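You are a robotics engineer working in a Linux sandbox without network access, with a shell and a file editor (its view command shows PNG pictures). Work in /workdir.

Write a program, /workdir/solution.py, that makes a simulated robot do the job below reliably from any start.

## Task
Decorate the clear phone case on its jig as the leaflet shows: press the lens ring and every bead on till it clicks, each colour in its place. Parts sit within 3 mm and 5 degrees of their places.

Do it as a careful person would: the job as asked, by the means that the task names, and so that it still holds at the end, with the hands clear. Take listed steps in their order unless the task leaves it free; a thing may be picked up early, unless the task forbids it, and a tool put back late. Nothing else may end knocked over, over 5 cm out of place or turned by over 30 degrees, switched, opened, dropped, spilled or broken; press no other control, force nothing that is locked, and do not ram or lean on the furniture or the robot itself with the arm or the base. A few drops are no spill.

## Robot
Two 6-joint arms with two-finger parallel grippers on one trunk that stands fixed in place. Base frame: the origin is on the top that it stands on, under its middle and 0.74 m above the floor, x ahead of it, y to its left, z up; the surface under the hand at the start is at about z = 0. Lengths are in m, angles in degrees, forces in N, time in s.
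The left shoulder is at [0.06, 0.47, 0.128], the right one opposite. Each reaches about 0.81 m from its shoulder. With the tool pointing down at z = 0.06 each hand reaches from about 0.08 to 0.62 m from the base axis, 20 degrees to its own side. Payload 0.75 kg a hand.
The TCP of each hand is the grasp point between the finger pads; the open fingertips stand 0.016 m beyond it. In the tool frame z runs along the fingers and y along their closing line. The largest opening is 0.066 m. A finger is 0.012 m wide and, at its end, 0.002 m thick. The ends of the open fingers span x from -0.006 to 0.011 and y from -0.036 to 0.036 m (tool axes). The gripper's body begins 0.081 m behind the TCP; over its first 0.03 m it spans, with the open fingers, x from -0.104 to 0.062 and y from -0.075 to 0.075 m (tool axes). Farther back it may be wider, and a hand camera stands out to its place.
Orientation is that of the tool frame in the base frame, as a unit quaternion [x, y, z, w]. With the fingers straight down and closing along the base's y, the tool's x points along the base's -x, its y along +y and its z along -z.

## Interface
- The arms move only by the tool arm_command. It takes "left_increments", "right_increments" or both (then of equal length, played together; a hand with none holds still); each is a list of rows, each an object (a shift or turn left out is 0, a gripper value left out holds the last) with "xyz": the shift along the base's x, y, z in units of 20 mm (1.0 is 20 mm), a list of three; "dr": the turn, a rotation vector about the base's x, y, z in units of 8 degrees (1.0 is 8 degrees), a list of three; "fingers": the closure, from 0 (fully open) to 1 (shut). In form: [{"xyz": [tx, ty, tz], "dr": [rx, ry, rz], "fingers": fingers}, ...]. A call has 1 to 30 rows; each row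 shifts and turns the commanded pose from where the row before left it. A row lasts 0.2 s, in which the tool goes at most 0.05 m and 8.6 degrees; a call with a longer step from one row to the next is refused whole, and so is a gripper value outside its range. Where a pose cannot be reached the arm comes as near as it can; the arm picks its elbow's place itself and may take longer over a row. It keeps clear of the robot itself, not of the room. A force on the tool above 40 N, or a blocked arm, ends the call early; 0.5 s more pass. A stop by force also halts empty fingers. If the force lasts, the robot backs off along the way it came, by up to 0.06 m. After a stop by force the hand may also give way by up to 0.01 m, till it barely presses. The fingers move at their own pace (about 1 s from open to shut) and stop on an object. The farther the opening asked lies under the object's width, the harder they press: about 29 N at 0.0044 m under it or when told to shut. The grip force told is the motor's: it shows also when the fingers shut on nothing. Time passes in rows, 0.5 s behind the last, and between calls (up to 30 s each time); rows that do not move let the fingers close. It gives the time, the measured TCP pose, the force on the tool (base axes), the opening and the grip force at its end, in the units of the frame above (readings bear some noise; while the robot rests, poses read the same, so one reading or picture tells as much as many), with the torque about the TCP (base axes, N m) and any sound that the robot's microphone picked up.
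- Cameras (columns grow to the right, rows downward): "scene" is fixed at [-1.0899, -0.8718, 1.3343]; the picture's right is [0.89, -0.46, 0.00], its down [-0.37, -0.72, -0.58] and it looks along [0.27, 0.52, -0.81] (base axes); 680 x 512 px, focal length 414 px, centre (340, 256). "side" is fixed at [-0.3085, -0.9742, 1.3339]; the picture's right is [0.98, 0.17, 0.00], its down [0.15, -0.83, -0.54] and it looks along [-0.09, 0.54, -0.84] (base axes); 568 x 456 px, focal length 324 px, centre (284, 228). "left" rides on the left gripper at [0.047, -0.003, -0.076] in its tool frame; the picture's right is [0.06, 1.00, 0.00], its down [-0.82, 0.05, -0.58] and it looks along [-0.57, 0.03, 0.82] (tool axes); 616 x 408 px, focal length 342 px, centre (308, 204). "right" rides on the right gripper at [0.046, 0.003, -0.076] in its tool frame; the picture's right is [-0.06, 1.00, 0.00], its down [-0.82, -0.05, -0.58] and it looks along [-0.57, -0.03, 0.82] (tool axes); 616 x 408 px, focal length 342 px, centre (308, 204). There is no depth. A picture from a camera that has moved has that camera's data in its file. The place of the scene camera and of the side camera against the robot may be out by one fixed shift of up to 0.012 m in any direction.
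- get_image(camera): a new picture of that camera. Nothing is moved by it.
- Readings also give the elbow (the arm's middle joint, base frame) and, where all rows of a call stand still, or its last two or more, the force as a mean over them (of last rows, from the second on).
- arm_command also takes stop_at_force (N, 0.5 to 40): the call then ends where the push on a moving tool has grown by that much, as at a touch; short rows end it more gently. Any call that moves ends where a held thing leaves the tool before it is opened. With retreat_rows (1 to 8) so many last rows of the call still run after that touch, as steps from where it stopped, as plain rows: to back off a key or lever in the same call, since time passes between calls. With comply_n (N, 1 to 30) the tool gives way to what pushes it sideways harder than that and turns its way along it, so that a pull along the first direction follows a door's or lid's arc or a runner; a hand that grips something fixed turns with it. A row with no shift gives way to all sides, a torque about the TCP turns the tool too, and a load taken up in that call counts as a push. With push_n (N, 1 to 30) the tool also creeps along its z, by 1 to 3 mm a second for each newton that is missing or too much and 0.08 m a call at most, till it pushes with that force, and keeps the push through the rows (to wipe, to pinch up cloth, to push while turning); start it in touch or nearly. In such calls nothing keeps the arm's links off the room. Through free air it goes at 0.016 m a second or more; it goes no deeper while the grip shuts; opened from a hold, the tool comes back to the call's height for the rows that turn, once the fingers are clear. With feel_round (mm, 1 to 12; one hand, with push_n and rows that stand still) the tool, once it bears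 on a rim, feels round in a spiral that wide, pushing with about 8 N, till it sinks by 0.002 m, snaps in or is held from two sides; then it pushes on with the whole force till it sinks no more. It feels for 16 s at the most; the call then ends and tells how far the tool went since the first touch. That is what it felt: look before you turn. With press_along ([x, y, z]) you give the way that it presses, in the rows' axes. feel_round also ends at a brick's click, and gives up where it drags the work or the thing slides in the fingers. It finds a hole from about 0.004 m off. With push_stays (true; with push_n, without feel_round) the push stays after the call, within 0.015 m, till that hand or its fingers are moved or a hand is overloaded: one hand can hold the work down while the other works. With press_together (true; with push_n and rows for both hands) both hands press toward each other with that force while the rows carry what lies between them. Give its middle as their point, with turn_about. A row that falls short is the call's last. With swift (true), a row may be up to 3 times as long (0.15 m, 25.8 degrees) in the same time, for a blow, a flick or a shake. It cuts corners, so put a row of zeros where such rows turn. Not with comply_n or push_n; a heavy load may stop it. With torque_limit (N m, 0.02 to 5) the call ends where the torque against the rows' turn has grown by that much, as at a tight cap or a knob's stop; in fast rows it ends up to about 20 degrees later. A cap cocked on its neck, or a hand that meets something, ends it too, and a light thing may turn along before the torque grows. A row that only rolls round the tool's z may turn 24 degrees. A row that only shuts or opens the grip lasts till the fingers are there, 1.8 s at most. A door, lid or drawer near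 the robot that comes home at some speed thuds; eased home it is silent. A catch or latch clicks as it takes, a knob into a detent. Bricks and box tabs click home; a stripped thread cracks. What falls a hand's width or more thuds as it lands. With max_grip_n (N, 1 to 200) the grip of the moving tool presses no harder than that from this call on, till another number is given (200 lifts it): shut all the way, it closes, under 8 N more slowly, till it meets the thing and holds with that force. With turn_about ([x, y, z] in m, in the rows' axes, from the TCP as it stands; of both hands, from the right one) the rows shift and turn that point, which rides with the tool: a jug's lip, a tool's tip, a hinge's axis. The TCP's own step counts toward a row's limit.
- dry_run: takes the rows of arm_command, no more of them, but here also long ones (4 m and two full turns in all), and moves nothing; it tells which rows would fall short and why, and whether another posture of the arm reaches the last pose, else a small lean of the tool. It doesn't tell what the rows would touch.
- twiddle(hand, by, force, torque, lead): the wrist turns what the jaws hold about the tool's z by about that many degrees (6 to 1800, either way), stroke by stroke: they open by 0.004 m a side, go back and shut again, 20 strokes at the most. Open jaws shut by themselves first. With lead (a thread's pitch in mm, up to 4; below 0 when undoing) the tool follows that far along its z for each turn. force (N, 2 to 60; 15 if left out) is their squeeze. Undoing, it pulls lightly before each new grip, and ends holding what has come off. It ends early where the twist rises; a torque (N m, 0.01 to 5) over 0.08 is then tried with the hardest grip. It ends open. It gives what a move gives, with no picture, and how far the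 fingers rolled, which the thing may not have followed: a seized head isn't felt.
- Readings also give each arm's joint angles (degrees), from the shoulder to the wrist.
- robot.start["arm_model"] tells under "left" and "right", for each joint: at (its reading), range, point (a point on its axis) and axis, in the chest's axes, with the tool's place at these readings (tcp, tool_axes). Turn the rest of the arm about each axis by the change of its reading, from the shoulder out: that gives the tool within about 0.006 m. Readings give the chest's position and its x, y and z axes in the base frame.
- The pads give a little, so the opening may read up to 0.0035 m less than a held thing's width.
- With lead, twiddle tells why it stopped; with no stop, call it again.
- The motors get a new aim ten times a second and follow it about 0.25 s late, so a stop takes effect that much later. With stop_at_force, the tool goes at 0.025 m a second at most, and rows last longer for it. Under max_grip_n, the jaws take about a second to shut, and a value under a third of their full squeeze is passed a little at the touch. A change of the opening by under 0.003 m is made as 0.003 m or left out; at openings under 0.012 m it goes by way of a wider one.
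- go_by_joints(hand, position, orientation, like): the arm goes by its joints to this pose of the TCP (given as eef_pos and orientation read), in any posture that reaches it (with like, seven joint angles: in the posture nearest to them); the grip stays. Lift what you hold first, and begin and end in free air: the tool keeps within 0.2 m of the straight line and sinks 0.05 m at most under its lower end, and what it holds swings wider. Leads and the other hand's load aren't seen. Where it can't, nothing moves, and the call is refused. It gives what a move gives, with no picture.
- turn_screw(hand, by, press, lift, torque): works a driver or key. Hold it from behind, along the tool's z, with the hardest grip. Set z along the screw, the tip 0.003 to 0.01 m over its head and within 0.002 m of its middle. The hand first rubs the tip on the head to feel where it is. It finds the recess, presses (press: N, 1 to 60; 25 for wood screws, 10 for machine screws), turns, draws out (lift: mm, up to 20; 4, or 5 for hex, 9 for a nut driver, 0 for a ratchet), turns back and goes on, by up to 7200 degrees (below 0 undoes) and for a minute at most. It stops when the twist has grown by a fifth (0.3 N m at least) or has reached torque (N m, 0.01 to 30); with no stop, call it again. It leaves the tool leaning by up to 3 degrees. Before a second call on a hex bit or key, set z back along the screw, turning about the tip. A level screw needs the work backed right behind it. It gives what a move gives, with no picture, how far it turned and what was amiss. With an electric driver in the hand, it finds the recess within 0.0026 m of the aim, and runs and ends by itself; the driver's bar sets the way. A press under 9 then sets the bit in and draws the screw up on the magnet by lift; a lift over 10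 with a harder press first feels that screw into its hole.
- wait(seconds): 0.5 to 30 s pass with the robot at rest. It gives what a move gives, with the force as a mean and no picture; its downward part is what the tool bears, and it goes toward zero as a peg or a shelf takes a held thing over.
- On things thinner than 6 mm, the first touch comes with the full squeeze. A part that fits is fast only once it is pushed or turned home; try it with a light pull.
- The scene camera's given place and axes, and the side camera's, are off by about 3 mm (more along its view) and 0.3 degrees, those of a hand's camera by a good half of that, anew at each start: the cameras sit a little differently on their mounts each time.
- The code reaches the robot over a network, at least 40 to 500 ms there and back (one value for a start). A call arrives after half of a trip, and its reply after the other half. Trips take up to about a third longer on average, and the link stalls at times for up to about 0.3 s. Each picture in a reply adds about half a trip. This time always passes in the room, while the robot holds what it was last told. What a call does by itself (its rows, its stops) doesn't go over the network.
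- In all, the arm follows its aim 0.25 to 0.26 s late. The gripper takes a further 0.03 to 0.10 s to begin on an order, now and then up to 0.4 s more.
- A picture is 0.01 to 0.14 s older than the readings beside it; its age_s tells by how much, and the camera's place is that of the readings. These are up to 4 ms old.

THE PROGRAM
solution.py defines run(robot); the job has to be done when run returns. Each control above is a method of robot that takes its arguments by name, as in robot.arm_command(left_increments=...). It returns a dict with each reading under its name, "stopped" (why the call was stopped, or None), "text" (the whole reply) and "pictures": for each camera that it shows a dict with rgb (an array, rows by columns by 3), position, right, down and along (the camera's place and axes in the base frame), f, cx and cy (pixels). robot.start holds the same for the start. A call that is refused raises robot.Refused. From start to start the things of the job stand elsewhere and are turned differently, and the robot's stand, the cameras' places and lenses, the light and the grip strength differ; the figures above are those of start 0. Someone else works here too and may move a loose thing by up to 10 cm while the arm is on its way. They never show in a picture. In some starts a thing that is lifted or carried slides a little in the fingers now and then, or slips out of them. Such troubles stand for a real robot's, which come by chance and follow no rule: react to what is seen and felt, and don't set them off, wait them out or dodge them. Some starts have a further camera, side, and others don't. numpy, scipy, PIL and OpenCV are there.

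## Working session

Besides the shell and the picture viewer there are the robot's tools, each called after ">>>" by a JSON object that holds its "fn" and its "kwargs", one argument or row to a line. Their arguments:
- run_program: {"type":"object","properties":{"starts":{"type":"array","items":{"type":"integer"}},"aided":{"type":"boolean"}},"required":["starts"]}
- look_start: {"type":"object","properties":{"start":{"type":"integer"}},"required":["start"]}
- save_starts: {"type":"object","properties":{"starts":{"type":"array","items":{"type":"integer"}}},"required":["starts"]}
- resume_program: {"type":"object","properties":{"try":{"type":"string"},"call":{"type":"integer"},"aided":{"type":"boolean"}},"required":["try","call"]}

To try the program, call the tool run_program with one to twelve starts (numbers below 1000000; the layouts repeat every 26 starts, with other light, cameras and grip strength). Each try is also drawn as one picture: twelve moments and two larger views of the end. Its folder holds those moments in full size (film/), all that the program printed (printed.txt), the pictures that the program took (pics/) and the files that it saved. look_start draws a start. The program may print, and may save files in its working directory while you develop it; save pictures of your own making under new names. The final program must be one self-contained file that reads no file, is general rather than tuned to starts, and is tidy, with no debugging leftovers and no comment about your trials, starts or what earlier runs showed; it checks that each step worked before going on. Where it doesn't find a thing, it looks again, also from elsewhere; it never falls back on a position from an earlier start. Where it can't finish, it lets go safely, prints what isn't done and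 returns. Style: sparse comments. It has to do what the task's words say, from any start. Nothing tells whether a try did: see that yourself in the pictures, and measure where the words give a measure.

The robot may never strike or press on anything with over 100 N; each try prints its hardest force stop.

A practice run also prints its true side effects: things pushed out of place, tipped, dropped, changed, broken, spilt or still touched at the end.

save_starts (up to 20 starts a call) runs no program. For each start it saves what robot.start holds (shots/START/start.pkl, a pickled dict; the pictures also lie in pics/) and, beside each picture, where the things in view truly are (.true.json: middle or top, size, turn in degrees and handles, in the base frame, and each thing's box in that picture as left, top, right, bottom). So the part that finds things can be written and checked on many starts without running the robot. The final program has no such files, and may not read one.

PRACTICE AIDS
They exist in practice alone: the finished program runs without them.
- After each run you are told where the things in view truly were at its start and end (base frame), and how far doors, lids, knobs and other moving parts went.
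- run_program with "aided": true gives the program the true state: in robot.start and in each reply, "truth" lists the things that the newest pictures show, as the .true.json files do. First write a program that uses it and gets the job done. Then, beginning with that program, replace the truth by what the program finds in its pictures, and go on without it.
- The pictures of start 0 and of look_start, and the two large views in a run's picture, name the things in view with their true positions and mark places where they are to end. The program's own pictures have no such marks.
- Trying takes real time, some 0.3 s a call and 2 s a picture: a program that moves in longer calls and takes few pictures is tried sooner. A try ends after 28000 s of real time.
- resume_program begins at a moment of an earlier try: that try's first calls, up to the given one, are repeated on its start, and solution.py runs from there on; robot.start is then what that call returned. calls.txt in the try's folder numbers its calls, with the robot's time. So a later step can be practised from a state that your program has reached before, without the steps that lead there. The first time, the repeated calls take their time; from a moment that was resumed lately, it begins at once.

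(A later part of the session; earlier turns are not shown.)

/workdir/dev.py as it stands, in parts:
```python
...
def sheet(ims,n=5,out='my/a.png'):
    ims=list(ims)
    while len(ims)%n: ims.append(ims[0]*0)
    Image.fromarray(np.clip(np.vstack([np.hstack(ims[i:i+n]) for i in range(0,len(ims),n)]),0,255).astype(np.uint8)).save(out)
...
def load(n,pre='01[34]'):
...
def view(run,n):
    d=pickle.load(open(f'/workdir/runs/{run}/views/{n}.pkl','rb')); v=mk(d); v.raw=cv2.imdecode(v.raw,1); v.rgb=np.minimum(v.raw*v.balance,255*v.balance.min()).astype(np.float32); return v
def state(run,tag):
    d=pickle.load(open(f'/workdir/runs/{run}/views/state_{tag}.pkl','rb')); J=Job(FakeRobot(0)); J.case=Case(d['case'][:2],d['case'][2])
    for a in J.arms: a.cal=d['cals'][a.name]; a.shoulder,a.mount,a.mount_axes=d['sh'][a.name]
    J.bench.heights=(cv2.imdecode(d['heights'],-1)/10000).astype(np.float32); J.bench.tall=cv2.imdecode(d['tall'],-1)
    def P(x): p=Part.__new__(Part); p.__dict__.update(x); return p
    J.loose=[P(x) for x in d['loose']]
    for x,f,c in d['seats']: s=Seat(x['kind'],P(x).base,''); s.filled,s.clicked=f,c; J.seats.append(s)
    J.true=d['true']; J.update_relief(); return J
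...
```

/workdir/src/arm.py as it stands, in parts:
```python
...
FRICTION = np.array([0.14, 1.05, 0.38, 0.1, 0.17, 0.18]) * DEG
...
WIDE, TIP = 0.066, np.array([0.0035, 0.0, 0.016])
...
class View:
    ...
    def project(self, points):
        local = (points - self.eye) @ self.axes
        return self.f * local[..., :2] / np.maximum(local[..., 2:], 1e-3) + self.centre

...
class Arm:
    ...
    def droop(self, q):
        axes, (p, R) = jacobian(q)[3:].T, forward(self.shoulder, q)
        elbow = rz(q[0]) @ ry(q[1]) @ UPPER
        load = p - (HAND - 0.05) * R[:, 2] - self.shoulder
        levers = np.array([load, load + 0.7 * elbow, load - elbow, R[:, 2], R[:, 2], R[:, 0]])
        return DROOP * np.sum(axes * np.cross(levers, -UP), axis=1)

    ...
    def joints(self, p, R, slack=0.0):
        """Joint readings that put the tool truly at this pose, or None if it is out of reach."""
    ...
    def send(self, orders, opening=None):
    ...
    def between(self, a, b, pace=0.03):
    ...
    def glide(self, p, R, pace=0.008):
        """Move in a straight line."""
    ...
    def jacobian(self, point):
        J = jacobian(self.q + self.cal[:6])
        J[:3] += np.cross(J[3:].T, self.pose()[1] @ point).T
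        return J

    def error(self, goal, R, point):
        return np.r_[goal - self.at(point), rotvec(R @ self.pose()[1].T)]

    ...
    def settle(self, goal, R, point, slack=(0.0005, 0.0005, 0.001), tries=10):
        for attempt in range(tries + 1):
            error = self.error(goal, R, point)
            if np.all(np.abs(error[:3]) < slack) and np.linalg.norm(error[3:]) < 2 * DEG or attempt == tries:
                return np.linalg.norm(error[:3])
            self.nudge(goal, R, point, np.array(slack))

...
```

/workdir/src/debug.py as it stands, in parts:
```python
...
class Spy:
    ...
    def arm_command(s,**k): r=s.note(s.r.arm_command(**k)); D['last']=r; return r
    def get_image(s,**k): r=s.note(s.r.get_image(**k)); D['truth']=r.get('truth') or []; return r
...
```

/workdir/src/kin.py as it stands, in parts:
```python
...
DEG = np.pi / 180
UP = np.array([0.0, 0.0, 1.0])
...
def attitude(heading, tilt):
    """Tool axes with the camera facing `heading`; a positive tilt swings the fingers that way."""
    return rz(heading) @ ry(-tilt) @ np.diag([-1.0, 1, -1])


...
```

View /workdir/my/a.png

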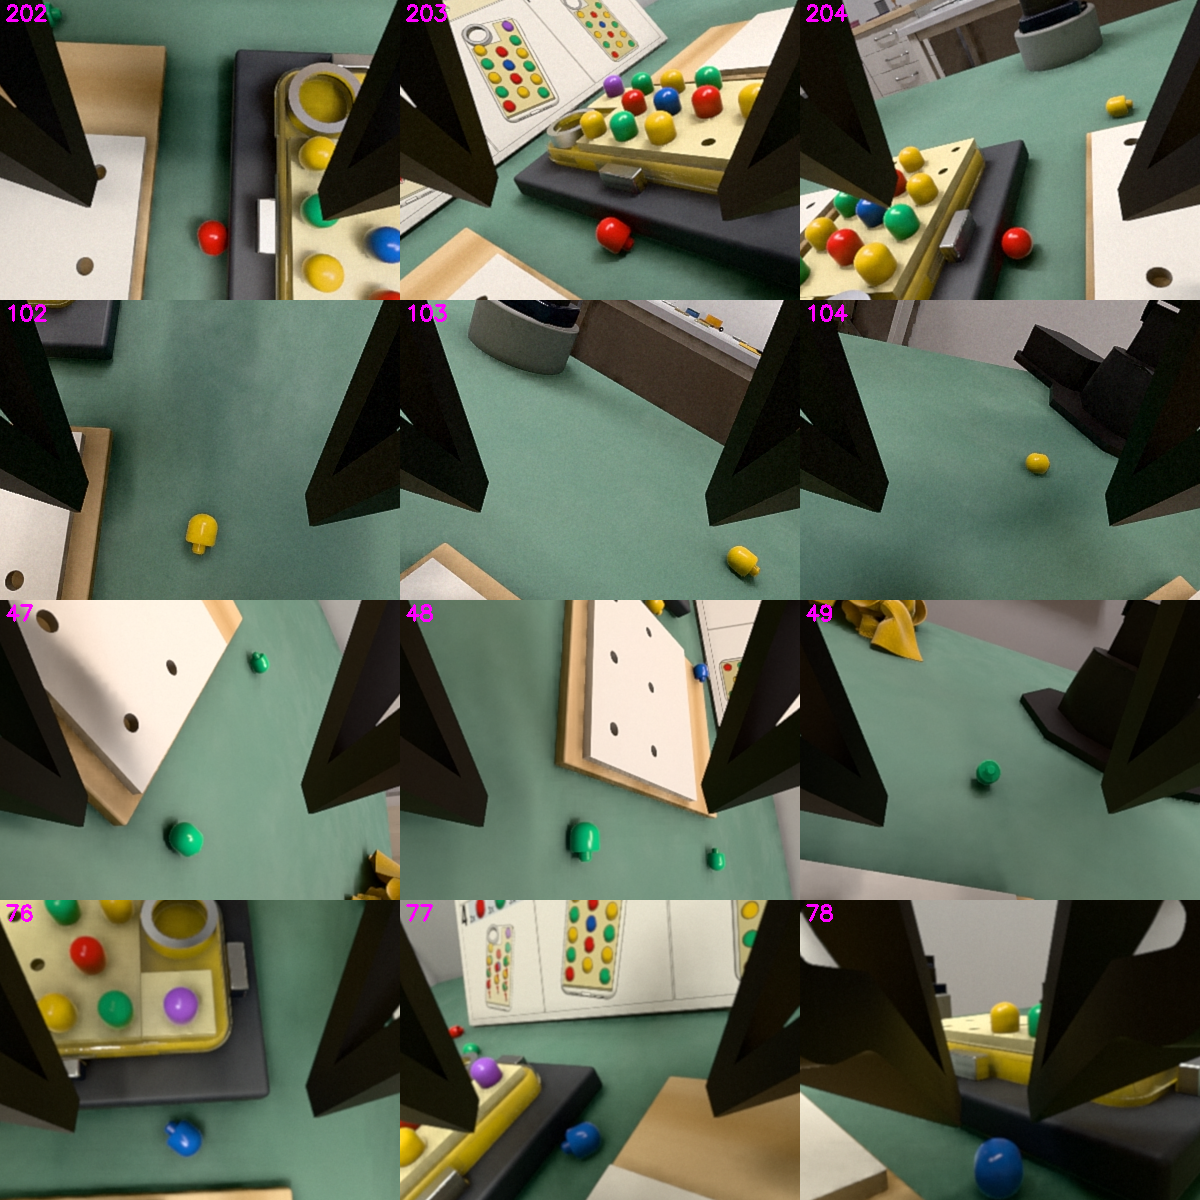

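```bash
cd /workdir && for d in runs/01[56]_*; do echo -n "${d#runs/}: "; grep -E "==|   press|snap|passed" $d/log.txt | awk '/==/{printf "| "} /snap/{printf "*"} /passed/{printf "STOP "} / press [0-9]/{printf "%s ",$5}' | sed 's/\(| \)\{3,\}/|| /g' | cut -c1-220; echo; done; python3 - <<'E'
import glob,re,numpy as np
A={'pick1':[],'pick2':[],'ins':[]}; W=[]
for f in glob.glob('/workdir/runs/016_*/log.txt'):
    if 'start5' in f or 'start0' in f: continue
    st=None
    for l in open(f):
        if ' pick ' in l: st='pick1'
        elif '  grip v' in l: st='ins'; g=l
        elif 'settle' in l and st and 'TROUBLE' not in l:
            A[st].append([float(x) for x in re.findall(r'-?\d+\.?\d*',l.split('settle')[1])]); st={'pick1':'pick2'}.get(st)
        elif 'wiggle 0.0012' in l:
            n=[float(x) for x in re.findall(r'-?\d+\.?\d*',g.split('att')[1])]; W.append(n+[float(x) for x in re.findall(r'-?\d+\.?\d*',l.split('0.0012')[1])]+A['ins'][-1])
for k,v in A.items(): v=np.array(v); print(k,len(v),np.bincount(v[:,0].astype(int)),np.percentile(np.hypot(v[:,1],v[:,2]),[50,90,99]).round(1),np.percentile(v[:,3],[1,10,90,99]).round(1))
W=[w for w in W if len(w)==15]; W=np.array(W); np.set_printoptions(suppress=True,linewidth=200,precision=1); print(len(W)); print(W[W[:,8]>2.5][:,[0,1,2,3,4,5,6,7,8,10,11,12,13]])
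E
```

```text
015_start12: 
015_start17: | *13 | *13 | *17 | *8 

015_start18: | 17 *23 | 17 *18 | *8 | *8 

015_start7: | 17 *18 | *13 | *8 | *8 

016_start0: | STOP 17 *12 | *13 | *8 | *| *13 | *8 | 17 *12 | *8 | *8 | 17 *12 | STOP *13 | 17 *12 | *8 | *13 | 17 *18 | *8 

016_start1: | 17 *27 | *13 | *8 | *| *13 | *8 | *17 | *8 | *17 | *17 | 17 *18 | *8 | *8 | *8 | *13 | *8 

016_start12: | 17 *18 | *13 | 17 27 31 *12 | 17 27 *12 | 17 *12 | 17 27 31 *12 | *8 | *13 | *8 | | *13 | | 17 27 *18 | *13 | *17 | 17 *12 || *8 | | *17 || 

016_start2: | *13 | *8 | *13 | *8 | *8 | 17 *12 | *8 | *8 | *13 | *17 | *13 || *17 | *8 | *8 || *13 | *8 || 

016_start3: | 17 *23 | *8 | *17 | 17 *18 | *13 | *8 | 17 *18 | *13 | *8 | *13 | | *8 | *17 || 

016_start4: | *13 | *13 | *17 | 17 *12 | *13 | 17 *12 | *8 | 17 *12 | *8 | *13 | *17 | *8 | | *8 | *13 | *17 || *17 || 

016_start5: | 17 *18 | *13 | *17 | 17 *18 | STOP 17 27 31 *12 | 17 STOP *17 | *13 | *17 || 

016_start7: | *13 | *13 | *13 | *13 | *| *| *17 | *8 | *8 | *13 | *13 | *8 | *13 | *8 | *8 | *

pick1 203 [100  47  21  13   6  16] [0.9 1.3 2.9] [-3.1 -1.6  2.8  3.9]
pick2 203 [ 0 42 51 30 20 20 11  4  4  4 17] [0.5 0.8 1.3] [-1.  -0.6  0.5  0.8]
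ins 94 [ 3  7 10  6 10 12 10  6 30] [0.4 0.9 2.1] [-2.2 -1.5  0.9  1.2]
92
[[-44.8  59.7  -1.3   0.7   0.5   1.    0.6  -1.7   4.1   4.    0.1   0.5  -0.5]
 [-14.8  58.8  -1.1   0.5   0.4   1.    2.9  -1.4   4.9   2.    0.5   0.3   1. ]
 [ 90.4  66.1  -0.4  -1.6  -0.1   1.    2.1   0.3   4.5   4.   -0.2   0.4  -0.2]
 [ 90.7  66.9  -1.4  -0.2   0.1   1.    3.8   2.2   4.6   1.   -0.5   0.3   0.9]
 [-90.2  58.7  -0.4   1.    0.8   1.    0.6   0.2   2.7   5.   -0.1   0.   -0.3]
 [  0.1  -1.1  -0.2   0.5  -0.2   2.   -0.1  -0.3   2.7   8.   -0.3  -0.2  -2.8]
 [-59.1  47.9   0.5   0.7   1.    1.    0.6   0.3   2.6   8.   -0.6  -1.2  -0.7]
 [-28.8  59.9  -0.    0.2   0.6   1.    2.    1.4   4.6   8.   -0.2   2.1  -1.7]
 [ 14.4  52.3   2.1   0.5   0.    2.    0.9  -0.3   4.    8.   -1.6   0.2  -1.6]
 [-43.5  66.3  -0.8   0.8  -0.2   1.    1.9  -2.    4.6   8.    0.4   1.5  -1.6]
 [164.9  -0.3   0.8  -0.5   0.4   1.    0.2   1.5   5.3   8.   -0.4  -0.8  -0.5]
 [-45.3  48.    0.1   0.2   0.4   0.   -0.2  -0.9   4.4   5.   -0.3   0.1  -0.9]
 [ 30.1  59.2  -2.2  -0.6  -0.4   1.    2.    0.4   4.7   2.    0.1  -0.4  -0.2]]
```

```bash
cd /workdir && awk '($1>=170 && $1<=285)' runs/016_start12/log.txt | cut -c1-160 | tail -22; grep " cal " runs/016_start12/log.txt | cut -c1-150; awk '($1>=345 && $1<=410)' runs/016_start12/log.txt | cut -c1-160 | head -16
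```

```text
 190  299  338    press 13 [ 56.3 -24.3  36.9]
 193  304  343 == yellow bead 2 from the lens end
 198  312  349  inspect right [-127.9 -195.     6.8] [90.  39.9]  v48:0.88/90 v49:0.78/88 err [ 0.4 -1.5 -0.2] tilt 90
 198  312  349  pick right att [ 39.9 -30. ] 24 cost 3.8 [ 50.  16. 118.   7.  76.   8.]
 207  322  356    settle 5 [1.  0.6 1. ] 0.4
 210  324  358    settle 3 [-0.2  0.4 -0.1] 0.1
 212  328  361   held [ 8.8 -0.  16.2] [59.8 -0. ] w 0.0126 v50 0.86 [-0.1  0.   0. ]
 214  333  367   grip v51 [ 8.7  0.3 16.1] [58.9  0.5] [0.48, 0.34, 0.35, 0.19, 0.12, 0.05] att [-29.2  60.1] err [-0.1  0.3 -0.8] tilt 2
 220  339  375    settle 5 [-0.2 -0.1  0.2] 0.7
 221  343  382    wiggle 0.0012 [ 0.7 -0.5  1.6] 0.0126
 225  348  391    press 17 [31.1 25.5 37.6]
 231  358  401   sits yellow bead 2 from the lens end True v53 0.78 [-0.   1.1  2. ] 2
 244  376  417    settle 10 [-0.  -0.9  1.6] 2.2
 250  385  433    press 27 [27.3 23.1 53.8]
 256  393  439   sits yellow bead 2 from the lens end True v55 0.75 [-0.8 -0.   2.1] 1
 262  402  449    settle 4 [ 0.  -0.3 -0.6] 0.4
 269  411  468    press 31 [28.9 23.2 55.7]
 274  418  474   sits yellow bead 2 from the lens end True v57 0.75 [0.1 1.1 1.8] 1
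 280  426  481    settle 4 [ 0.4  0.1 -0.5] 0.1
 282  430  486    ! None ['heard: snap']
 283  431  488    press 12 [30.2 25.  51.9]
 285  434  491 == green bead 3 from the lens end
  21   39   40 cal right [0.2 0.3 0.4 0.2 0.7 0.2 0.3 0.3 0.3] [ 0.  -1.4 -0.1 -1.6 -0.9 -1.1] [-0.  -0.   0.1]
  52   86   84 cal left [0.1 0.3 0.2 0.2 0.3 0.2 0.3 0.2 0.3] [-0.2  0.   0.2 -4.3 -1.8  0.7] [16.3  6.8  1.1]
 348  527  587    press 17 [ 31.9 -26.3  36.4]
 354  538  598   sits green bead 3 from the lens end True v66 0.72 [-0.4  0.1  1.8] 2
 367  556  611    settle 10 [-0.   0.3  1.7] 2.1
 373  564  626    press 27 [ 28.3 -27.4  52.8]
 379  572  633   sits green bead 3 from the lens end True v68 0.75 [-0.2 -0.   2. ] 2
 384  580  638    settle 3 [-0.4 -0.3  0.1] 0.5
 386  583  645    ! None ['heard: snap']
 387  584  646    press 12 [ 30.7 -24.8  51.7]
 389  587  649 == red bead 4 from the lens end
 393  593  655  inspect right [-140.3   64.9    6.7] [ 90.  -92.8]  v69:0.93/87 v70:0.84/89 err [-1.3 -0.8 -0.3] tilt 90
 393  593  655  pick right att [-92.8 -30. ] 24 cost 3.6 [ 70.  19. 113.  27.  22. 142.]
 403  610  667    settle 5 [ 1.7 -1.5 -1.5] 3.0
```

```bash
cd /workdir && cat > solution.py <<'E'
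def run(robot):
    print([l for l in robot.start['text'].split('\n') if l.startswith('right')])
    r=robot.get_image(camera='right')
E
```

```text
(no output)
```

>>> {"fn": "resume_program", "kwargs": {
  "try": "016_start12",
  "call": 249
}}

```text
start 12: the program ran to its end; ended at 384 s after 1 calls; force stops 0; side effects: case bead12 is still touched; picture: runs/018_start12/film.png
truly, at the start (base frame, m): lens ring middle [0.388, -0.237, 0.013], turned -75.0 degrees; purple bead middle [0.331, -0.154, 0.007], turned 105.0 degrees; yellow bead middle [0.412, -0.185, 0.015], turned 53.0 degrees; green bead middle [0.423, -0.284, 0.015], turned -99.0 degrees; blue bead middle [0.381, -0.145, 0.007], turned 98.0 degrees; green bead middle [0.305, 0.105, 0.019], turned -90.0 degrees; red bead middle [0.415, 0.132, 0.015], turned 7.0 degrees; green bead middle [0.387, 0.145, 0.015], turned -77.0 degrees; red bead middle [0.401, 0.057, 0.015], turned 135.0 degrees; green bead middle [0.381, 0.192, 0.009], turned 167.0 degrees; bead phone case middle [0.328, -0.07, 0.029], turned -90.0 degrees; left bead board middle [0.328, 0.105, 0.007], turned -90.0 degrees; right bead board middle [0.328, -0.245, 0.007], turned -90.0 degrees; case jig middle [0.328, -0.07, 0.015], turned -90.0 degrees; bead case leaflet middle [0.586, 0.003, 0.133], turned -89.0 degrees; lens board middle [0.098, 0.085, -0.136], turned -90.0 degrees
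truly, at the end (base frame, m): lens ring middle [0.386, -0.05, 0.036], turned 114.0 degrees; purple bead middle [0.384, -0.095, 0.041], turned -152.0 degrees; yellow bead middle [0.409, -0.18, 0.015], turned 53.0 degrees; yellow bead middle [0.191, 0.099, 0.007], turned 55.0 degrees; blue bead middle [0.381, -0.145, 0.007], turned 98.0 degrees; green bead middle [0.305, 0.105, 0.019], turned -90.0 degrees; red bead middle [0.415, 0.132, 0.015], turned 7.0 degrees; green bead middle [0.387, 0.145, 0.015], turned -77.0 degrees; yellow bead middle [0.358, -0.045, 0.042], turned 133.0 degrees; red bead middle [0.401, 0.057, 0.015], turned 135.0 degrees; green bead middle [0.381, 0.192, 0.009], turned 167.0 degrees; bead phone case middle [0.328, -0.07, 0.028], turned -90.0 degrees; case jig middle [0.328, -0.07, 0.015], turned -90.0 degrees; left bead board middle [0.328, 0.105, 0.007], turned -90.0 degrees; right bead board middle [0.325, -0.24, 0.007], turned -90.0 degrees; denim shorts middle [0.297, 0.514, 0.033], its own corners (two of the hem, then the upper outer ends) [[0.287, 0.468, 0.001], [0.417, 0.477, 0.001], [0.416, 0.582, 0.006], [0.267, 0.607, 0.002]], the middle of its top edge [0.373, 0.534, 0.001], 18% lying open
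['right_eef_pos: [0.3553, -0.0499, 0.0668]', 'right_orientation: [0.919, -0.393, -0.017, 0.003]', 'right_wrist_force: [8.5, 11.3, 25.9]', 'right_ft_torque: [-0.11, -0.08, 0.06]', 'right_width: 0.0', 'right_grasp_force: 19.1', 'right_joint angles: [54.2, 36.0, 0.0, 67.4, 1.8, 77.4, -79.9]', 'right_elbow: [0.1911, -0.2879, 0.336]', "right joints allow a turn about the tool's z of: [250.0, -90.0]"]
```

```bash
cd /workdir && cat > z1.py <<'E'
from dev import *
f=sorted(glob.glob('runs/018_start12/pics/*right.png'))[-1]; im=np.array(Image.open(f).convert('RGB'))[::-1,::-1]
sheet([cv2.resize(im[160:400,180:440],None,fx=2,fy=2,interpolation=cv2.INTER_CUBIC)]+[cv2.resize(view('016_start12',n).raw[::-1,::-1][160:400,180:440],None,fx=2,fy=2,interpolation=cv2.INTER_CUBIC) for n in (53,)],2)
E
python3 z1.py; awk '($1>=72 && $1<=190)' runs/016_start12/log.txt | cut -c1-150 | tail -32; sed -n 243,251p runs/016_start12/calls.txt | cut -c1-100
```

```text
 111  178  196    press 17 [56.3 19.4 31.3]
 118  187  205   sits the lens ring True v38 0.87 [-0.2  0.3  2.5] 1
 123  196  212    settle 3 [-0.4 -0.2 -0.6] 0.1
 126  201  221    ! None ['heard: snap']
 127  202  223    press 18 [58.  19.  41.8]
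 129  205  226 == purple bead 1 from the lens end
 133  211  232  inspect right [  1.9 -85.5   6.9] [  90.  -165.6]  v39:0.89/87 v40:0.64/89 err [ 1.  -1.  -0.1] tilt 90
 133  211  232  PINCH 7.1
 133  211  232  pick right att [100.  -0.] 28 cost None [ 48.  22. 101.   2.  58. -51.]
 137  217  237    settle 0 [-0.3 -0.6  1.4] 0.5
 138  218  238    settle 1 [0.5 0.1 0.5] 0.5
 140  221  241   held [ 3.3 -3.9 11.7] [ 90.3 -94.3] w 0.0174 v41 0.49 [-0.2 -0.   0.2]
 141  227  248    ! stopped in row 22 (right hand): the held thing left the tool; the commanded pose is now the measured one []
 141  227  248    TROUBLE travel the right arm stopped short  v39:0.89/87 v40:0.64/89 v41 0.49 [-0.2 -0.   0.2]
 145  232  253  search v42-42 [[-213, -123, 6]]
 149  239  258  inspect right [-212.4 -122.2    6.8] [90.  56.9]  v43:0.90/86 v44:0.74/88 err [ 0.4 -2.1 -0.2] tilt 90
 149  239  258  pick right att [ 56.9 -42. ] 24 cost 3.3 [ 71.  29. 102.  11.  91.  11.]
 154  246  264    settle 1 [-0.6  0.2  3.1] 0.8
 157  248  265    settle 3 [0.7 0.4 0.5] 0.4
 159  252  269   held [ 8.3  0.  18.3] [47.6  0. ] w 0.0126 v45 0.69 [-0.3 -0.7  0.2]
 161  258  276   grip v46 [ 9.   0.3 17.2] [47.6  0.2] [0.48, 0.36, 0.3, 0.22, 0.61, 0.05] att [-59.1  47.9] err [0.5 0.7 1. ] tilt 1
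 170  266  287    settle 8 [-0.6 -1.2 -0.7] 0.2
 171  270  294    wiggle 0.0012 [0.6 0.3 2.6] 0.0126
 173  272  297    settle 1 [ 0.1  0.3 -0.9] 0.1
 174  276  304    wiggle 0.002 [-0.4  0.5  2.6] 0.0126
 176  278  307    settle 1 [-0.  -0.5  1.1] 0.3
 177  282  314    wiggle 0.002 [ 2.7 -3.2  5.7] 0.0126
 180  286  319   grip v47 [ 8.9  0.3 17.2] [47.9  0.3] [0.51, 0.3, 0.46, 0.25, 0.44, 0.06] att [-30.   47.5] err [-0.4  0.8  0.5] tilt 1
 186  291  325    settle 5 [-0.4 -0.4 -0.9] 0.2
 187  295  332    wiggle 0.002 [ 0.4 -0.1  2.1] 0.0126
 189  298  336    ! None ['heard: snap']
 190  299  338    press 13 [ 56.3 -24.3  36.9]
243 375.6 s arm_command
244 376.4 s arm_command
245 378.2 s arm_command
246 380.1 s arm_command
247 381.5 s arm_command
248 382.9 s arm_command
249 384.0 s arm_command
250 385.2 s arm_command
251 387.0 s arm_command
```

View /workdir/my/a.png

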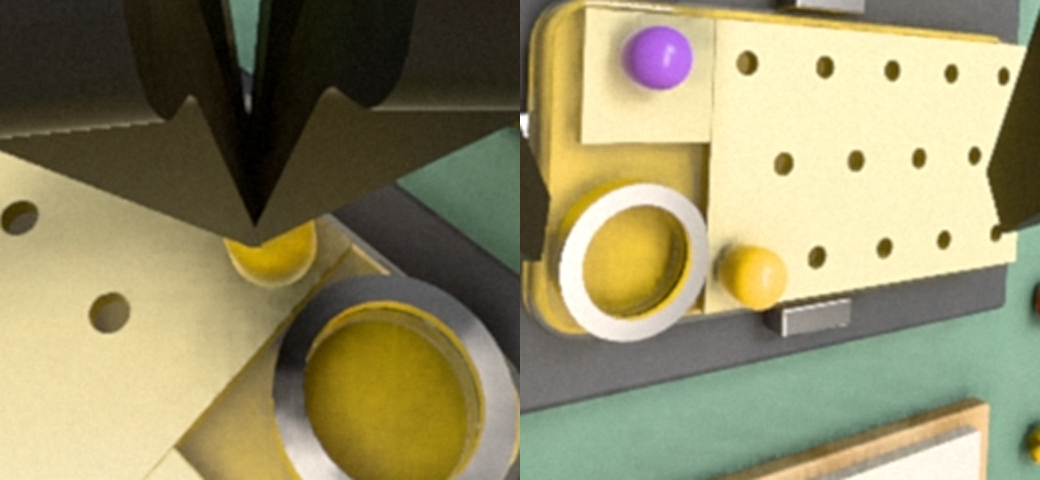

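```bash
cd /workdir && cat > solution.py <<'E'
import numpy as np
def run(robot):
    at=np.zeros(3)
    for g in [(0,0,0),(3,0,0),(3,3,0),(0,3,0),(6,6,0),(10,10,0),(0,0,0),(-3,0,0),(-3,-3,0),(0,-3,0),(0,0,0),(0,0,-4),(0,0,-8),(0,0,-12)]:
        r=robot.arm_command(right_increments=[{'xyz':((np.array(g)-at)/20).tolist()},{},{}]); at=np.array(g)
        print(g,r['right_eef_pos'],r.get('right_mean force'),[l for l in r['text'].split('\n') if 'heard' in l],r['stopped'])
E
```

```text
(no output)
```

>>> {"fn": "resume_program", "kwargs": {
  "try": "016_start12",
  "call": 249
}}

```text
start 12: the program ran to its end; ended at 400 s after 14 calls; force stops 0; side effects: bead back is still touched; picture: runs/019_start12/film.png
truly, at the start (base frame, m): lens ring middle [0.388, -0.237, 0.013], turned -75.0 degrees; purple bead middle [0.331, -0.154, 0.007], turned 105.0 degrees; yellow bead middle [0.412, -0.185, 0.015], turned 53.0 degrees; green bead middle [0.423, -0.284, 0.015], turned -99.0 degrees; blue bead middle [0.381, -0.145, 0.007], turned 98.0 degrees; green bead middle [0.305, 0.105, 0.019], turned -90.0 degrees; red bead middle [0.415, 0.132, 0.015], turned 7.0 degrees; green bead middle [0.387, 0.145, 0.015], turned -77.0 degrees; red bead middle [0.401, 0.057, 0.015], turned 135.0 degrees; green bead middle [0.381, 0.192, 0.009], turned 167.0 degrees; bead phone case middle [0.328, -0.07, 0.029], turned -90.0 degrees; left bead board middle [0.328, 0.105, 0.007], turned -90.0 degrees; right bead board middle [0.328, -0.245, 0.007], turned -90.0 degrees; case jig middle [0.328, -0.07, 0.015], turned -90.0 degrees; bead case leaflet middle [0.586, 0.003, 0.133], turned -89.0 degrees; lens board middle [0.098, 0.085, -0.136],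 turned -90.0 degrees
truly, at the end (base frame, m): lens ring middle [0.386, -0.05, 0.036], turned 114.0 degrees; yellow bead middle [0.191, 0.099, 0.007], turned 55.0 degrees; green bead middle [0.387, 0.145, 0.015], turned -77.0 degrees; yellow bead middle [0.358, -0.045, 0.041], turned 133.0 degrees; red bead middle [0.401, 0.057, 0.015], turned 135.0 degrees; green bead middle [0.381, 0.192, 0.009], turned 167.0 degrees; bead phone case middle [0.328, -0.07, 0.028], turned -90.0 degrees; case jig middle [0.328, -0.07, 0.015], turned -90.0 degrees; left bead board middle [0.328, 0.105, 0.007], turned -90.0 degrees; right bead board middle [0.325, -0.24, 0.007], turned -90.0 degrees; denim shorts middle [0.297, 0.514, 0.033], its own corners (two of the hem, then the upper outer ends) [[0.287, 0.468, 0.001], [0.417, 0.477, 0.001], [0.416, 0.582, 0.006], [0.267, 0.607, 0.002]], the middle of its top edge [0.373, 0.534, 0.001], 18% lying open; bead case leaflet middle [0.586, 0.003, 0.133], turned -89.0 degrees; lens board middle [0.098, 0.085, -0.136], turned -90.0 degrees; round tape measure middle [0.068, -0.04, -0.253], turned -90.0 degrees; folded shorts middle [0.164, -0.325, -0.23], turned -89.0 degrees; folded shorts middle [0.156, -0.328, -0.246], turned -91.0 degrees
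(0, 0, 0) [0.3551, -0.05, 0.0668] [8.26, 9.87, 25.99] [] None
(3, 0, 0) [0.3549, -0.0503, 0.0669] [-0.1, -0.15, 21.15] [] None
(3, 3, 0) [0.3554, -0.0497, 0.0668] [-2.47, -5.04, 18.56] [] None
(0, 3, 0) [0.3554, -0.0497, 0.0667] [3.9, 2.55, 21.88] [] None
(6, 6, 0) [0.3564, -0.0483, 0.0664] [-5.1, -8.84, 18.76] ['heard: snap'] None
(10, 10, 0) [0.3571, -0.0474, 0.0666] [-11.96, -17.32, 21.64] [] None
(0, 0, 0) [0.356, -0.049, 0.0662] [9.3, 11.98, 24.23] [] None
(-3, 0, 0) [0.3558, -0.0493, 0.0662] [12.61, 14.83, 23.12] [] None
(-3, -3, 0) [0.3495, -0.0566, 0.0525] [5.57, 6.79, 17.35] [] None
(0, -3, 0) [0.3495, -0.0566, 0.0525] [-1.27, -1.41, 12.89] [] None
(0, 0, 0) [0.3495, -0.0564, 0.0526] [-4.59, -7.58, 11.65] [] None
(0, 0, -4) [0.3496, -0.0564, 0.0526] [-3.66, -5.94, 15.32] [] None
(0, 0, -8) [0.3497, -0.0557, 0.0524] [-2.99, -5.5, 20.21] [] None
(0, 0, -12) [0.3498, -0.0556, 0.0524] [-2.14, -4.73, 28.6] [] None
```

```bash
cd /workdir && awk '($1>=66 && $1<=110)' runs/016_start12/log.txt | cut -c1-150 | tail -12; cat > z1.py <<'E'
from dev import *
import os
for r in sorted(glob.glob('runs/01[56]_*')):
    last={}; out=[]
    for n in range(1,400):
        f=f'{r}/views/{n}.pkl'
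        if not os.path.exists(f): break
        for t in pickle.load(open(f,'rb'))['truth']:
            if t['name'] in('left bead board','right bead board','case jig','bead phone case','bead case leaflet'):
                c=np.array(t['centre'][:2])*1000
                if t['name'] in last and np.abs(c-last[t['name']]).max()>1.5: out.append((n,t['name'][:10],(c-last[t['name']]).round().tolist())); last[t['name']]=c
                last.setdefault(t['name'],c)
    print(r,out)
E
python3 z1.py
```

```text
  71  122  120  inspect right [  62.  -166.8   12.7] [0. 0.]  v32:0.96/1 v33:0.72/1 v34:0.70/1 err [ 2.   0.1 -0.3] tilt 0
  71  122  121  pick right att [165.  -0.] 45 cost 2.6 [  34.   19.  105.    2.   57. -130.]
  76  134  129    settle 0 [ 0.8 -0.2  0.3] 0.1
  86  142  143    settle 10 [ 0.9 -0.2  0.7] 0.3
  88  146  148   held [ 3.3 -0.  18.1] [ 0. -0.] w 0.0333 v35 0.56 [-0.6 -0.3  0.2]
  90  151  155   grip v36 [ 2.8  0.3 17.9] [  0.1 143.4] [0.24, 0.27, 0.22, 0.23, 0.25, 0.07] att [ 0.1 -1.1] err [-0.2  0.5 -0.2] tilt 2
  99  159  167    settle 8 [-0.3 -0.2 -2.8] 0.6
 100  163  174    wiggle 0.0012 [-0.1 -0.3  2.7] 0.0333
 106  169  180    settle 5 [-0.3  0.4  0.6] 0.1
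 107  173  188    wiggle 0.002 [-1.   0.   2.3] 0.0333
runs/015_start12 []
runs/015_start17 []
runs/015_start18 [(43, 'right bead', [2.0, 1.0])]
runs/015_start7 []
runs/016_start0 []
runs/016_start1 [(51, 'right bead', [-2.0, -2.0]), (81, 'right bead', [-3.0, -1.0])]
runs/016_start12 [(36, 'right bead', [-3.0, 6.0]), (153, 'left bead ', [-4.0, 0.0]), (265, 'left bead ', [-2.0, 0.0])]
runs/016_start2 []
runs/016_start3 []
runs/016_start4 [(47, 'right bead', [0.0, 4.0]), (76, 'right bead', [0.0, -2.0])]
runs/016_start5 [(79, 'left bead ', [9.0, 0.0])]
runs/016_start7 []
```

```bash
cd /workdir && cat >> dev.py <<'E'
def overlay(v,h,k=1):
    im=cv2.resize(v.raw,None,fx=k,fy=k,interpolation=cv2.INTER_CUBIC)
    for z,col in ((WOOD,(0,255,255)),(SHEET,(255,0,255))):
        for c in cv2.findContours((h>z-.001).astype(np.uint8),cv2.RETR_LIST,cv2.CHAIN_APPROX_NONE)[0]:
            P=np.c_[c[::4,0]*CELL+CORNER,np.full(len(c[::4]),z)]
            for u in (v.project(P)+.5)*k-.5:
                if abs(u).max()<3000: cv2.circle(im,(int(round(u[0])),int(round(u[1]))),1,col,-1)
    return im[::-1,::-1]
E
cat > z1.py <<'E'
from dev import *
ims=[]
for r,s,ns in (('016_start12',34,(32,35)),('016_start1',0,(48,49,50)),('016_start4',0,(44,45,46))):
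    J=state(r,s); ims+=[cv2.putText(overlay(view(r,n),J.bench.heights)[80:400,130:490].copy(),str(n),(5,20),0,.7,(255,0,255),2) for n in ns]
sheet(ims,4)
E
python3 z1.py; grep -B7 -A3 " v50 " runs/016_start1/log.txt | cut -c1-140; grep -B7 -A3 " v46 " runs/016_start4/log.txt | cut -c1-140
```

```text
 178  331  354    ! None ['heard: snap']
 179  332  356    press 8 [29.8 25.1 36.5]
 182  338  360 == green bead 3 from the lens end
 188  350  372  inspect right [ -22.2 -174.9   20.9] [0. 0.]  v47:0.97/0 v48:0.86/0 v49:0.86/0 err [ 0.8  0.1 -0.3] tilt 0
 188  350  372  pick right att [135.  -0.] 24 cost 2.2 [ 53.  19. 104.   1.  58. -82.]
 193  360  378    settle 1 [-0.6 -1.1 -3.7] 0.7
 199  365  382    settle 6 [-0.2  0.1 -0.3] 0.2
 201  369  386   held [ 3.8 -0.  17.4] [   0.1 -180. ] w 0.0122 v50 0.62 [-0.4  0.  -0.1]
 203  373  391   grip v51 [ 4.8  0.1 16.3] [ 1.2 25.8] [0.39, 0.29, 0.35, 0.33, 0.49, 0.34] att [150.  -0.] err [0.4 0.5 1. ] tilt 0
 208  379  397    settle 4 [-0.2 -0.3  1.2] 0.2
 209  384  404    ! None ['heard: snap']
 133  256  266    press 13 [ 56.4 -23.9  36.6]
 136  262  272 == yellow bead 2 from the lens end
 142  273  282  inspect right [ -95.3 -147.6   14.7] [ 90.  -79.6]  v43:0.68/91 v44:0.61/104 v45:0.60/92 err [ 0.3 -0.4 -0.3] tilt 90
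 142  273  283  PINCH 9.9
 142  273  283  pick right att [10. 15.] 28 cost None [ 60.  -8. 143. -21.  36.  60.]
 148  282  289    settle 2 [ 0.4  0.7 -0. ] 0.2
 149  283  290    settle 1 [0.1 0.2 0.1] 0.3
 151  287  295   held [ 4.4  5.3 13.7] [90.  89.6] w 0.0174 v46 0.37 [0.2 0.5 0.1]
 153  295  304    settle 0 [-1.1 -0.8 -0.2] 0.6
 155  299  306  laid [-182.2  -22.8    7. ] [90.5 70.5]
 160  308  314  inspect right [-182.8  -21.8    6.9] [90.  69.3]  v47:0.89/88 v48:0.75/90 err [-0.6 -0.9 -0.1] tilt 90
```

View /workdir/my/a.png

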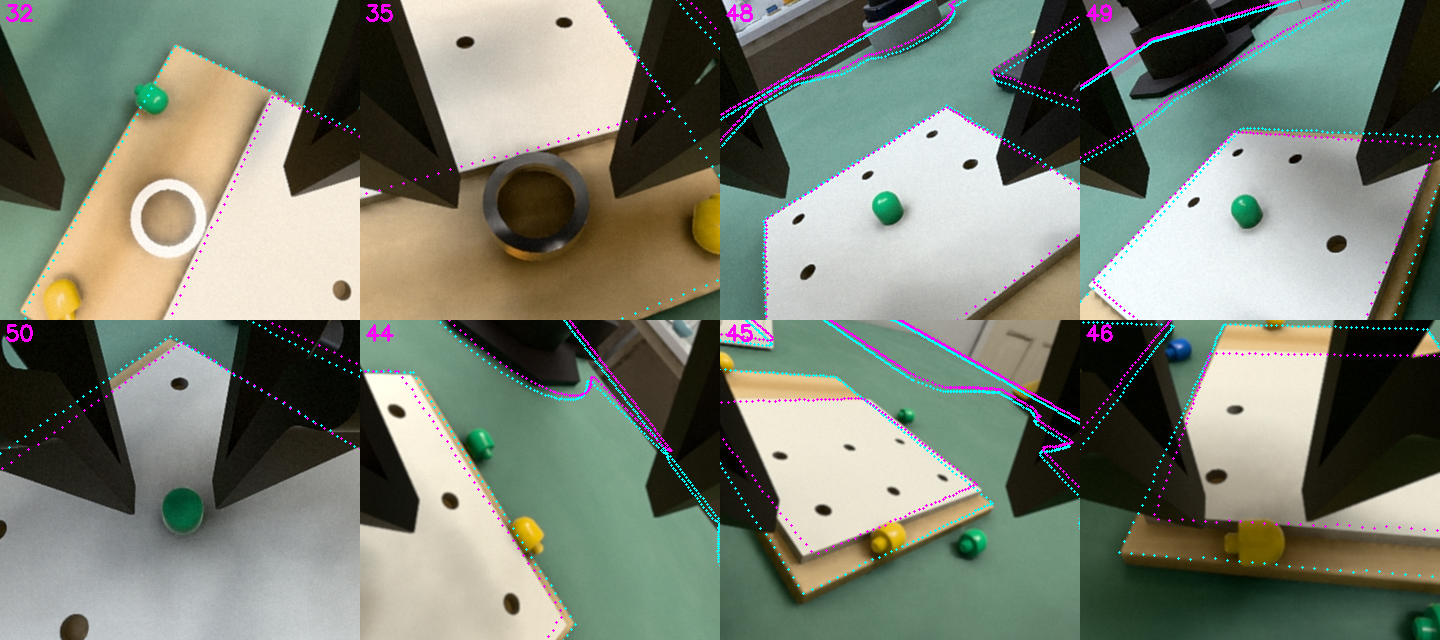

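```bash
cd /workdir && cp -r src src_016 && cat > src/exp7.py <<'E'

class Arm2(Arm):
    G,ROWS=1.0,1
    def __init__(s,*a):
        s.friction=0.85*FRICTION; super().__init__(*a)
    def command(s,q): return q+s.droop(q)+s.trim+s.friction*s.lean
    def rebase(s): s.trim=np.zeros(6); s.order=s.command(s.q)
    def follow(s,path,opening=None):
        orders,last,s.trim=[],s.q,np.zeros(6)
        for q in path:
            s.lean=np.clip(s.lean+(q-last)/(0.05*DEG),-1,1); orders.append(s.command(q)); last=q
        s.send(orders+orders[-1:]*2,opening); s.rebase()
    def nudge(s,goal,R,point,slack):
        weight = 1 / np.r_[slack, [1.5 * DEG] * 3]
        A = np.vstack([s.jacobian(point) * weight[:, None], np.eye(6) / (2 * DEG)])
        step = np.linalg.lstsq(A, np.r_[s.error(goal, R, point) * weight, np.zeros(6)], rcond=None)[0]
        aim=s.q+step; s.lean=np.clip(step/(0.06*DEG),-1,1)
        s.send([s.command(aim)]*s.ROWS)
        miss=s.G*np.clip(aim-s.q,-0.6*DEG,0.6*DEG)
        f=np.clip(s.friction+miss*s.lean/2,0.3*FRICTION,1.8*FRICTION)
        s.trim=s.trim+miss-(f-s.friction)*s.lean; s.friction=f
def run(robot):
    import pickle
    np.set_printoptions(suppress=True,linewidth=200,precision=1); out={}
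    old=None
    for name,cls,G,rows in (('old',Arm,0,0),('g1r1',Arm2,1,1),('g.7r2',Arm2,.7,2)):
        a=cls(robot,'right'); a.G,a.ROWS=G,rows
        if old: a.q,a.lean=old.q,old.lean; a.rebase()
        old=a; rng=np.random.default_rng(1); rec=[]; send=a.send
        def spy(o,op=None): q0=a.q; send(o,op); rec[-1].append((tag,(a.at(TIP)-g)*1000,a.q-q0,a.lean,o[-1]))
        a.send=spy; n=0
        while n<8:
            R=attitude(rng.uniform(-60,160)*DEG,rng.choice([-36,0,50])*DEG); p=np.array([rng.uniform(.22,.36),rng.uniform(-.25,0),.13])
            if a.joints(p,R,-8*DEG) is None or a.joints(p+.05*UP,R) is None or np.hypot(*(p-.2*R[:,2])[:2])<.15: continue
            n+=1; rec.append([]); g=p+R@TIP
            tag='t'; a.follow(a.between(a.q,a.joints(p+.04*UP,R)))
            tag='g'; a.glide(p+.022*UP,R); a.glide(p+.008*UP,R,.005)
            tag='a'; a.settle(g+.005*UP,R,TIP,(.0008,.0008,.002),5)
            tag='b'; a.settle(g,R,TIP,(.0005,.0005,.0007))
        out[name]=rec
        print(name,'n',[sum(r[0] in 'ab' for r in s) for s in rec],'zmin',np.array([min(r[1][2] for r in s) for s in rec]),'lat',np.array([max(np.hypot(*r[1][:2]) for r in s if r[0]=='b') for s in rec]),getattr(a,'friction',FRICTION)/FRICTION)
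        print('     glide lat',np.array([np.hypot(*s[2][1][:2]) for s in rec]),'z',np.array([s[2][1][2]-8 for s in rec]))
    pickle.dump(out,open('rec.pkl','wb'))
E
cat src/kin.py src/arm.py src/exp7.py > solution.py
```

```text
(no output)
```

>>> {"fn": "run_program", "kwargs": {
  "starts": [12,5],
  "aided": true
}}

```text
start 12: the program crashed; ended at 15 s after 11 calls; force stops 0; side effects: none; picture: runs/020_start12/film.png
truly, at the start (base frame, m): lens ring middle [0.388, -0.237, 0.013], turned -75.0 degrees; purple bead middle [0.331, -0.154, 0.007], turned 105.0 degrees; yellow bead middle [0.412, -0.185, 0.015], turned 53.0 degrees; green bead middle [0.423, -0.284, 0.015], turned -99.0 degrees; blue bead middle [0.381, -0.145, 0.007], turned 98.0 degrees; green bead middle [0.305, 0.105, 0.019], turned -90.0 degrees; red bead middle [0.415, 0.132, 0.015], turned 7.0 degrees; green bead middle [0.387, 0.145, 0.015], turned -77.0 degrees; red bead middle [0.401, 0.057, 0.015], turned 135.0 degrees; green bead middle [0.381, 0.192, 0.009], turned 167.0 degrees; bead phone case middle [0.328, -0.07, 0.029], turned -90.0 degrees; left bead board middle [0.328, 0.105, 0.007], turned -90.0 degrees; right bead board middle [0.328, -0.245, 0.007], turned -90.0 degrees; case jig middle [0.328, -0.07, 0.015], turned -90.0 degrees; bead case leaflet middle [0.586, 0.003, 0.133], turned -89.0 degrees; lens board middle [0.098, 0.085, -0.136], turned -90.0 degrees
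truly, at the end (base frame, m): lens ring middle [0.388, -0.237, 0.013], turned -75.0 degrees; purple bead middle [0.331, -0.154, 0.007], turned 105.0 degrees; yellow bead middle [0.412, -0.185, 0.015], turned 53.0 degrees; red bead middle [0.189, -0.002, 0.007], turned -2.0 degrees; blue bead middle [0.381, -0.145, 0.007], turned 98.0 degrees; green bead middle [0.305, 0.105, 0.019], turned -90.0 degrees; red bead middle [0.415, 0.132, 0.015], turned 7.0 degrees; green bead middle [0.387, 0.145, 0.015], turned -77.0 degrees; red bead middle [0.401, 0.057, 0.015], turned 135.0 degrees; green bead middle [0.381, 0.192, 0.009], turned 167.0 degrees; bead phone case middle [0.328, -0.07, 0.029], turned -90.0 degrees; case jig middle [0.328, -0.07, 0.015], turned -90.0 degrees; right bead board middle [0.328, -0.245, 0.007], turned -90.0 degrees; left bead board middle [0.328, 0.105, 0.007], turned -90.0 degrees; bead case leaflet middle [0.586, 0.003, 0.133], turned -89.0 degrees; lens board middle [0.098, 0.085, -0.136], turned -90.0 degrees
Traceback (most recent call last):
  File "solution.py", line 351, in run
    tag='t'; a.follow(a.between(a.q,a.joints(p+.04*UP,R)))
             ~~~~~~~~^^^^^^^^^^^^^^^^^^^^^^^^^^^^^^^^^^^^^
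  File "solution.py", line 236, in follow
    self.send(orders + orders[-1:] * 2, opening)
    ~~~~~~~~~^^^^^^^^^^^^^^^^^^^^^^^^^^^^^^^^^^^
  File "solution.py", line 345, in spy
    def spy(o,op=None): q0=a.q; send(o,op); rec[-1].append((tag,(a.at(TIP)-g)*1000,a.q-q0,a.lean,o[-1]))
                                ~~~~^^^^^^
  File "solution.py", line 228, in send
    raise Trouble(f"the {self.name} arm stopped short")
<run_path>.Trouble: the right arm stopped short

start 5: the program ran to its end; ended at 301 s after 193 calls; force stops 0; side effects: none; picture: runs/020_start5/film.png
truly, at the start (base frame, m): lens ring middle [0.4, -0.145, 0.013], turned -90.0 degrees; green bead middle [0.398, -0.191, 0.015], turned 25.0 degrees; green bead middle [0.274, -0.045, 0.007], turned -121.0 degrees; green bead middle [0.433, 0.123, 0.007], turned -87.0 degrees; red bead middle [0.406, 0.102, 0.007], turned 25.0 degrees; green bead middle [0.366, 0.289, 0.007], turned 3.0 degrees; yellow bead middle [0.376, -0.097, 0.016], turned 85.0 degrees; yellow bead middle [0.413, 0.158, 0.015], turned -41.0 degrees; red bead middle [0.424, 0.195, 0.015], turned 125.0 degrees; green bead middle [0.388, 0.222, 0.015], turned -148.0 degrees; right bead board middle [0.328, -0.145, 0.007], turned -90.0 degrees; bead phone case middle [0.328, 0.03, 0.029], turned -90.0 degrees; case jig middle [0.328, 0.03, 0.015], turned -90.0 degrees; left bead board middle [0.34, 0.198, 0.007], turned -85.0 degrees; bead case leaflet middle [0.564, 0.102, 0.133], turned -91.0 degrees
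truly, at the end (base frame, m): lens ring middle [0.4, -0.145, 0.013], turned -90.0 degrees; red bead middle [0.204, 0.19, 0.007], turned -3.0 degrees; green bead middle [0.274, -0.045, 0.007], turned -121.0 degrees; green bead middle [0.433, 0.123, 0.007], turned -87.0 degrees; red bead middle [0.406, 0.102, 0.007], turned 25.0 degrees; green bead middle [0.366, 0.289, 0.007], turned 3.0 degrees; yellow bead middle [0.376, -0.097, 0.016], turned 85.0 degrees; yellow bead middle [0.413, 0.158, 0.015], turned -41.0 degrees; red bead middle [0.424, 0.195, 0.015], turned 125.0 degrees; green bead middle [0.388, 0.222, 0.015], turned -148.0 degrees; right bead board middle [0.328, -0.145, 0.007], turned -90.0 degrees; bead phone case middle [0.328, 0.03, 0.029], turned -90.0 degrees; case jig middle [0.328, 0.03, 0.015], turned -90.0 degrees; left bead board middle [0.34, 0.198, 0.007], turned -85.0 degrees; bead case leaflet middle [0.564, 0.102, 0.133], turned -91.0 degrees; folded shorts middle [0.164, -0.225, -0.23], turned -89.0 degrees
old n [4, 5, 2, 5, 11, 11, 4, 4] zmin [-2.1 -1.1  0.3 -2.4 -3.3 -1.2  0.6 -0.4] lat [0.7 0.5 0.6 0.5 1.  1.5 0.3 0.9] [1. 1. 1. 1. 1. 1.]
     glide lat [0.1 0.4 0.6 0.3 0.5 1.5 1.5 1. ] z [-0.8  0.1 -1.3 -1.  -0.2 -0.   1.2 -1.8]
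g1r1 n [5, 2, 10, 9, 4, 8, 2, 4] zmin [-0.5  0.6 -1.7 -0.8 -0.3 -2.2  0.5 -1.2] lat [1.2 0.4 1.3 1.5 0.7 0.9 0.2 0.5] [0.4 0.9 0.8 1.8 0.7 1.8]
     glide lat [0.2 0.2 0.9 0.4 0.1 1.2 0.4 0.1] z [-0.9 -1.   0.8  0.1 -0.1  7.   0.1 -1.2]
g.7r2 n [2, 2, 8, 3, 9, 2, 2, 3] zmin [ 0.   0.  -1.1 -0.4 -4.   0.1 -0.5 -0.1] lat [0.4 0.3 1.3 0.4 2.6 0.4 0.3 0.5] [1.1 1.1 0.3 0.3 0.3 0.3]
     glide lat [0.5 1.3 0.5 1.7 0.3 0.4 0.2 0.8] z [ 0.3  0.5 -0.1 -0.8  0.1 -0.2  0.1  0.1]
```

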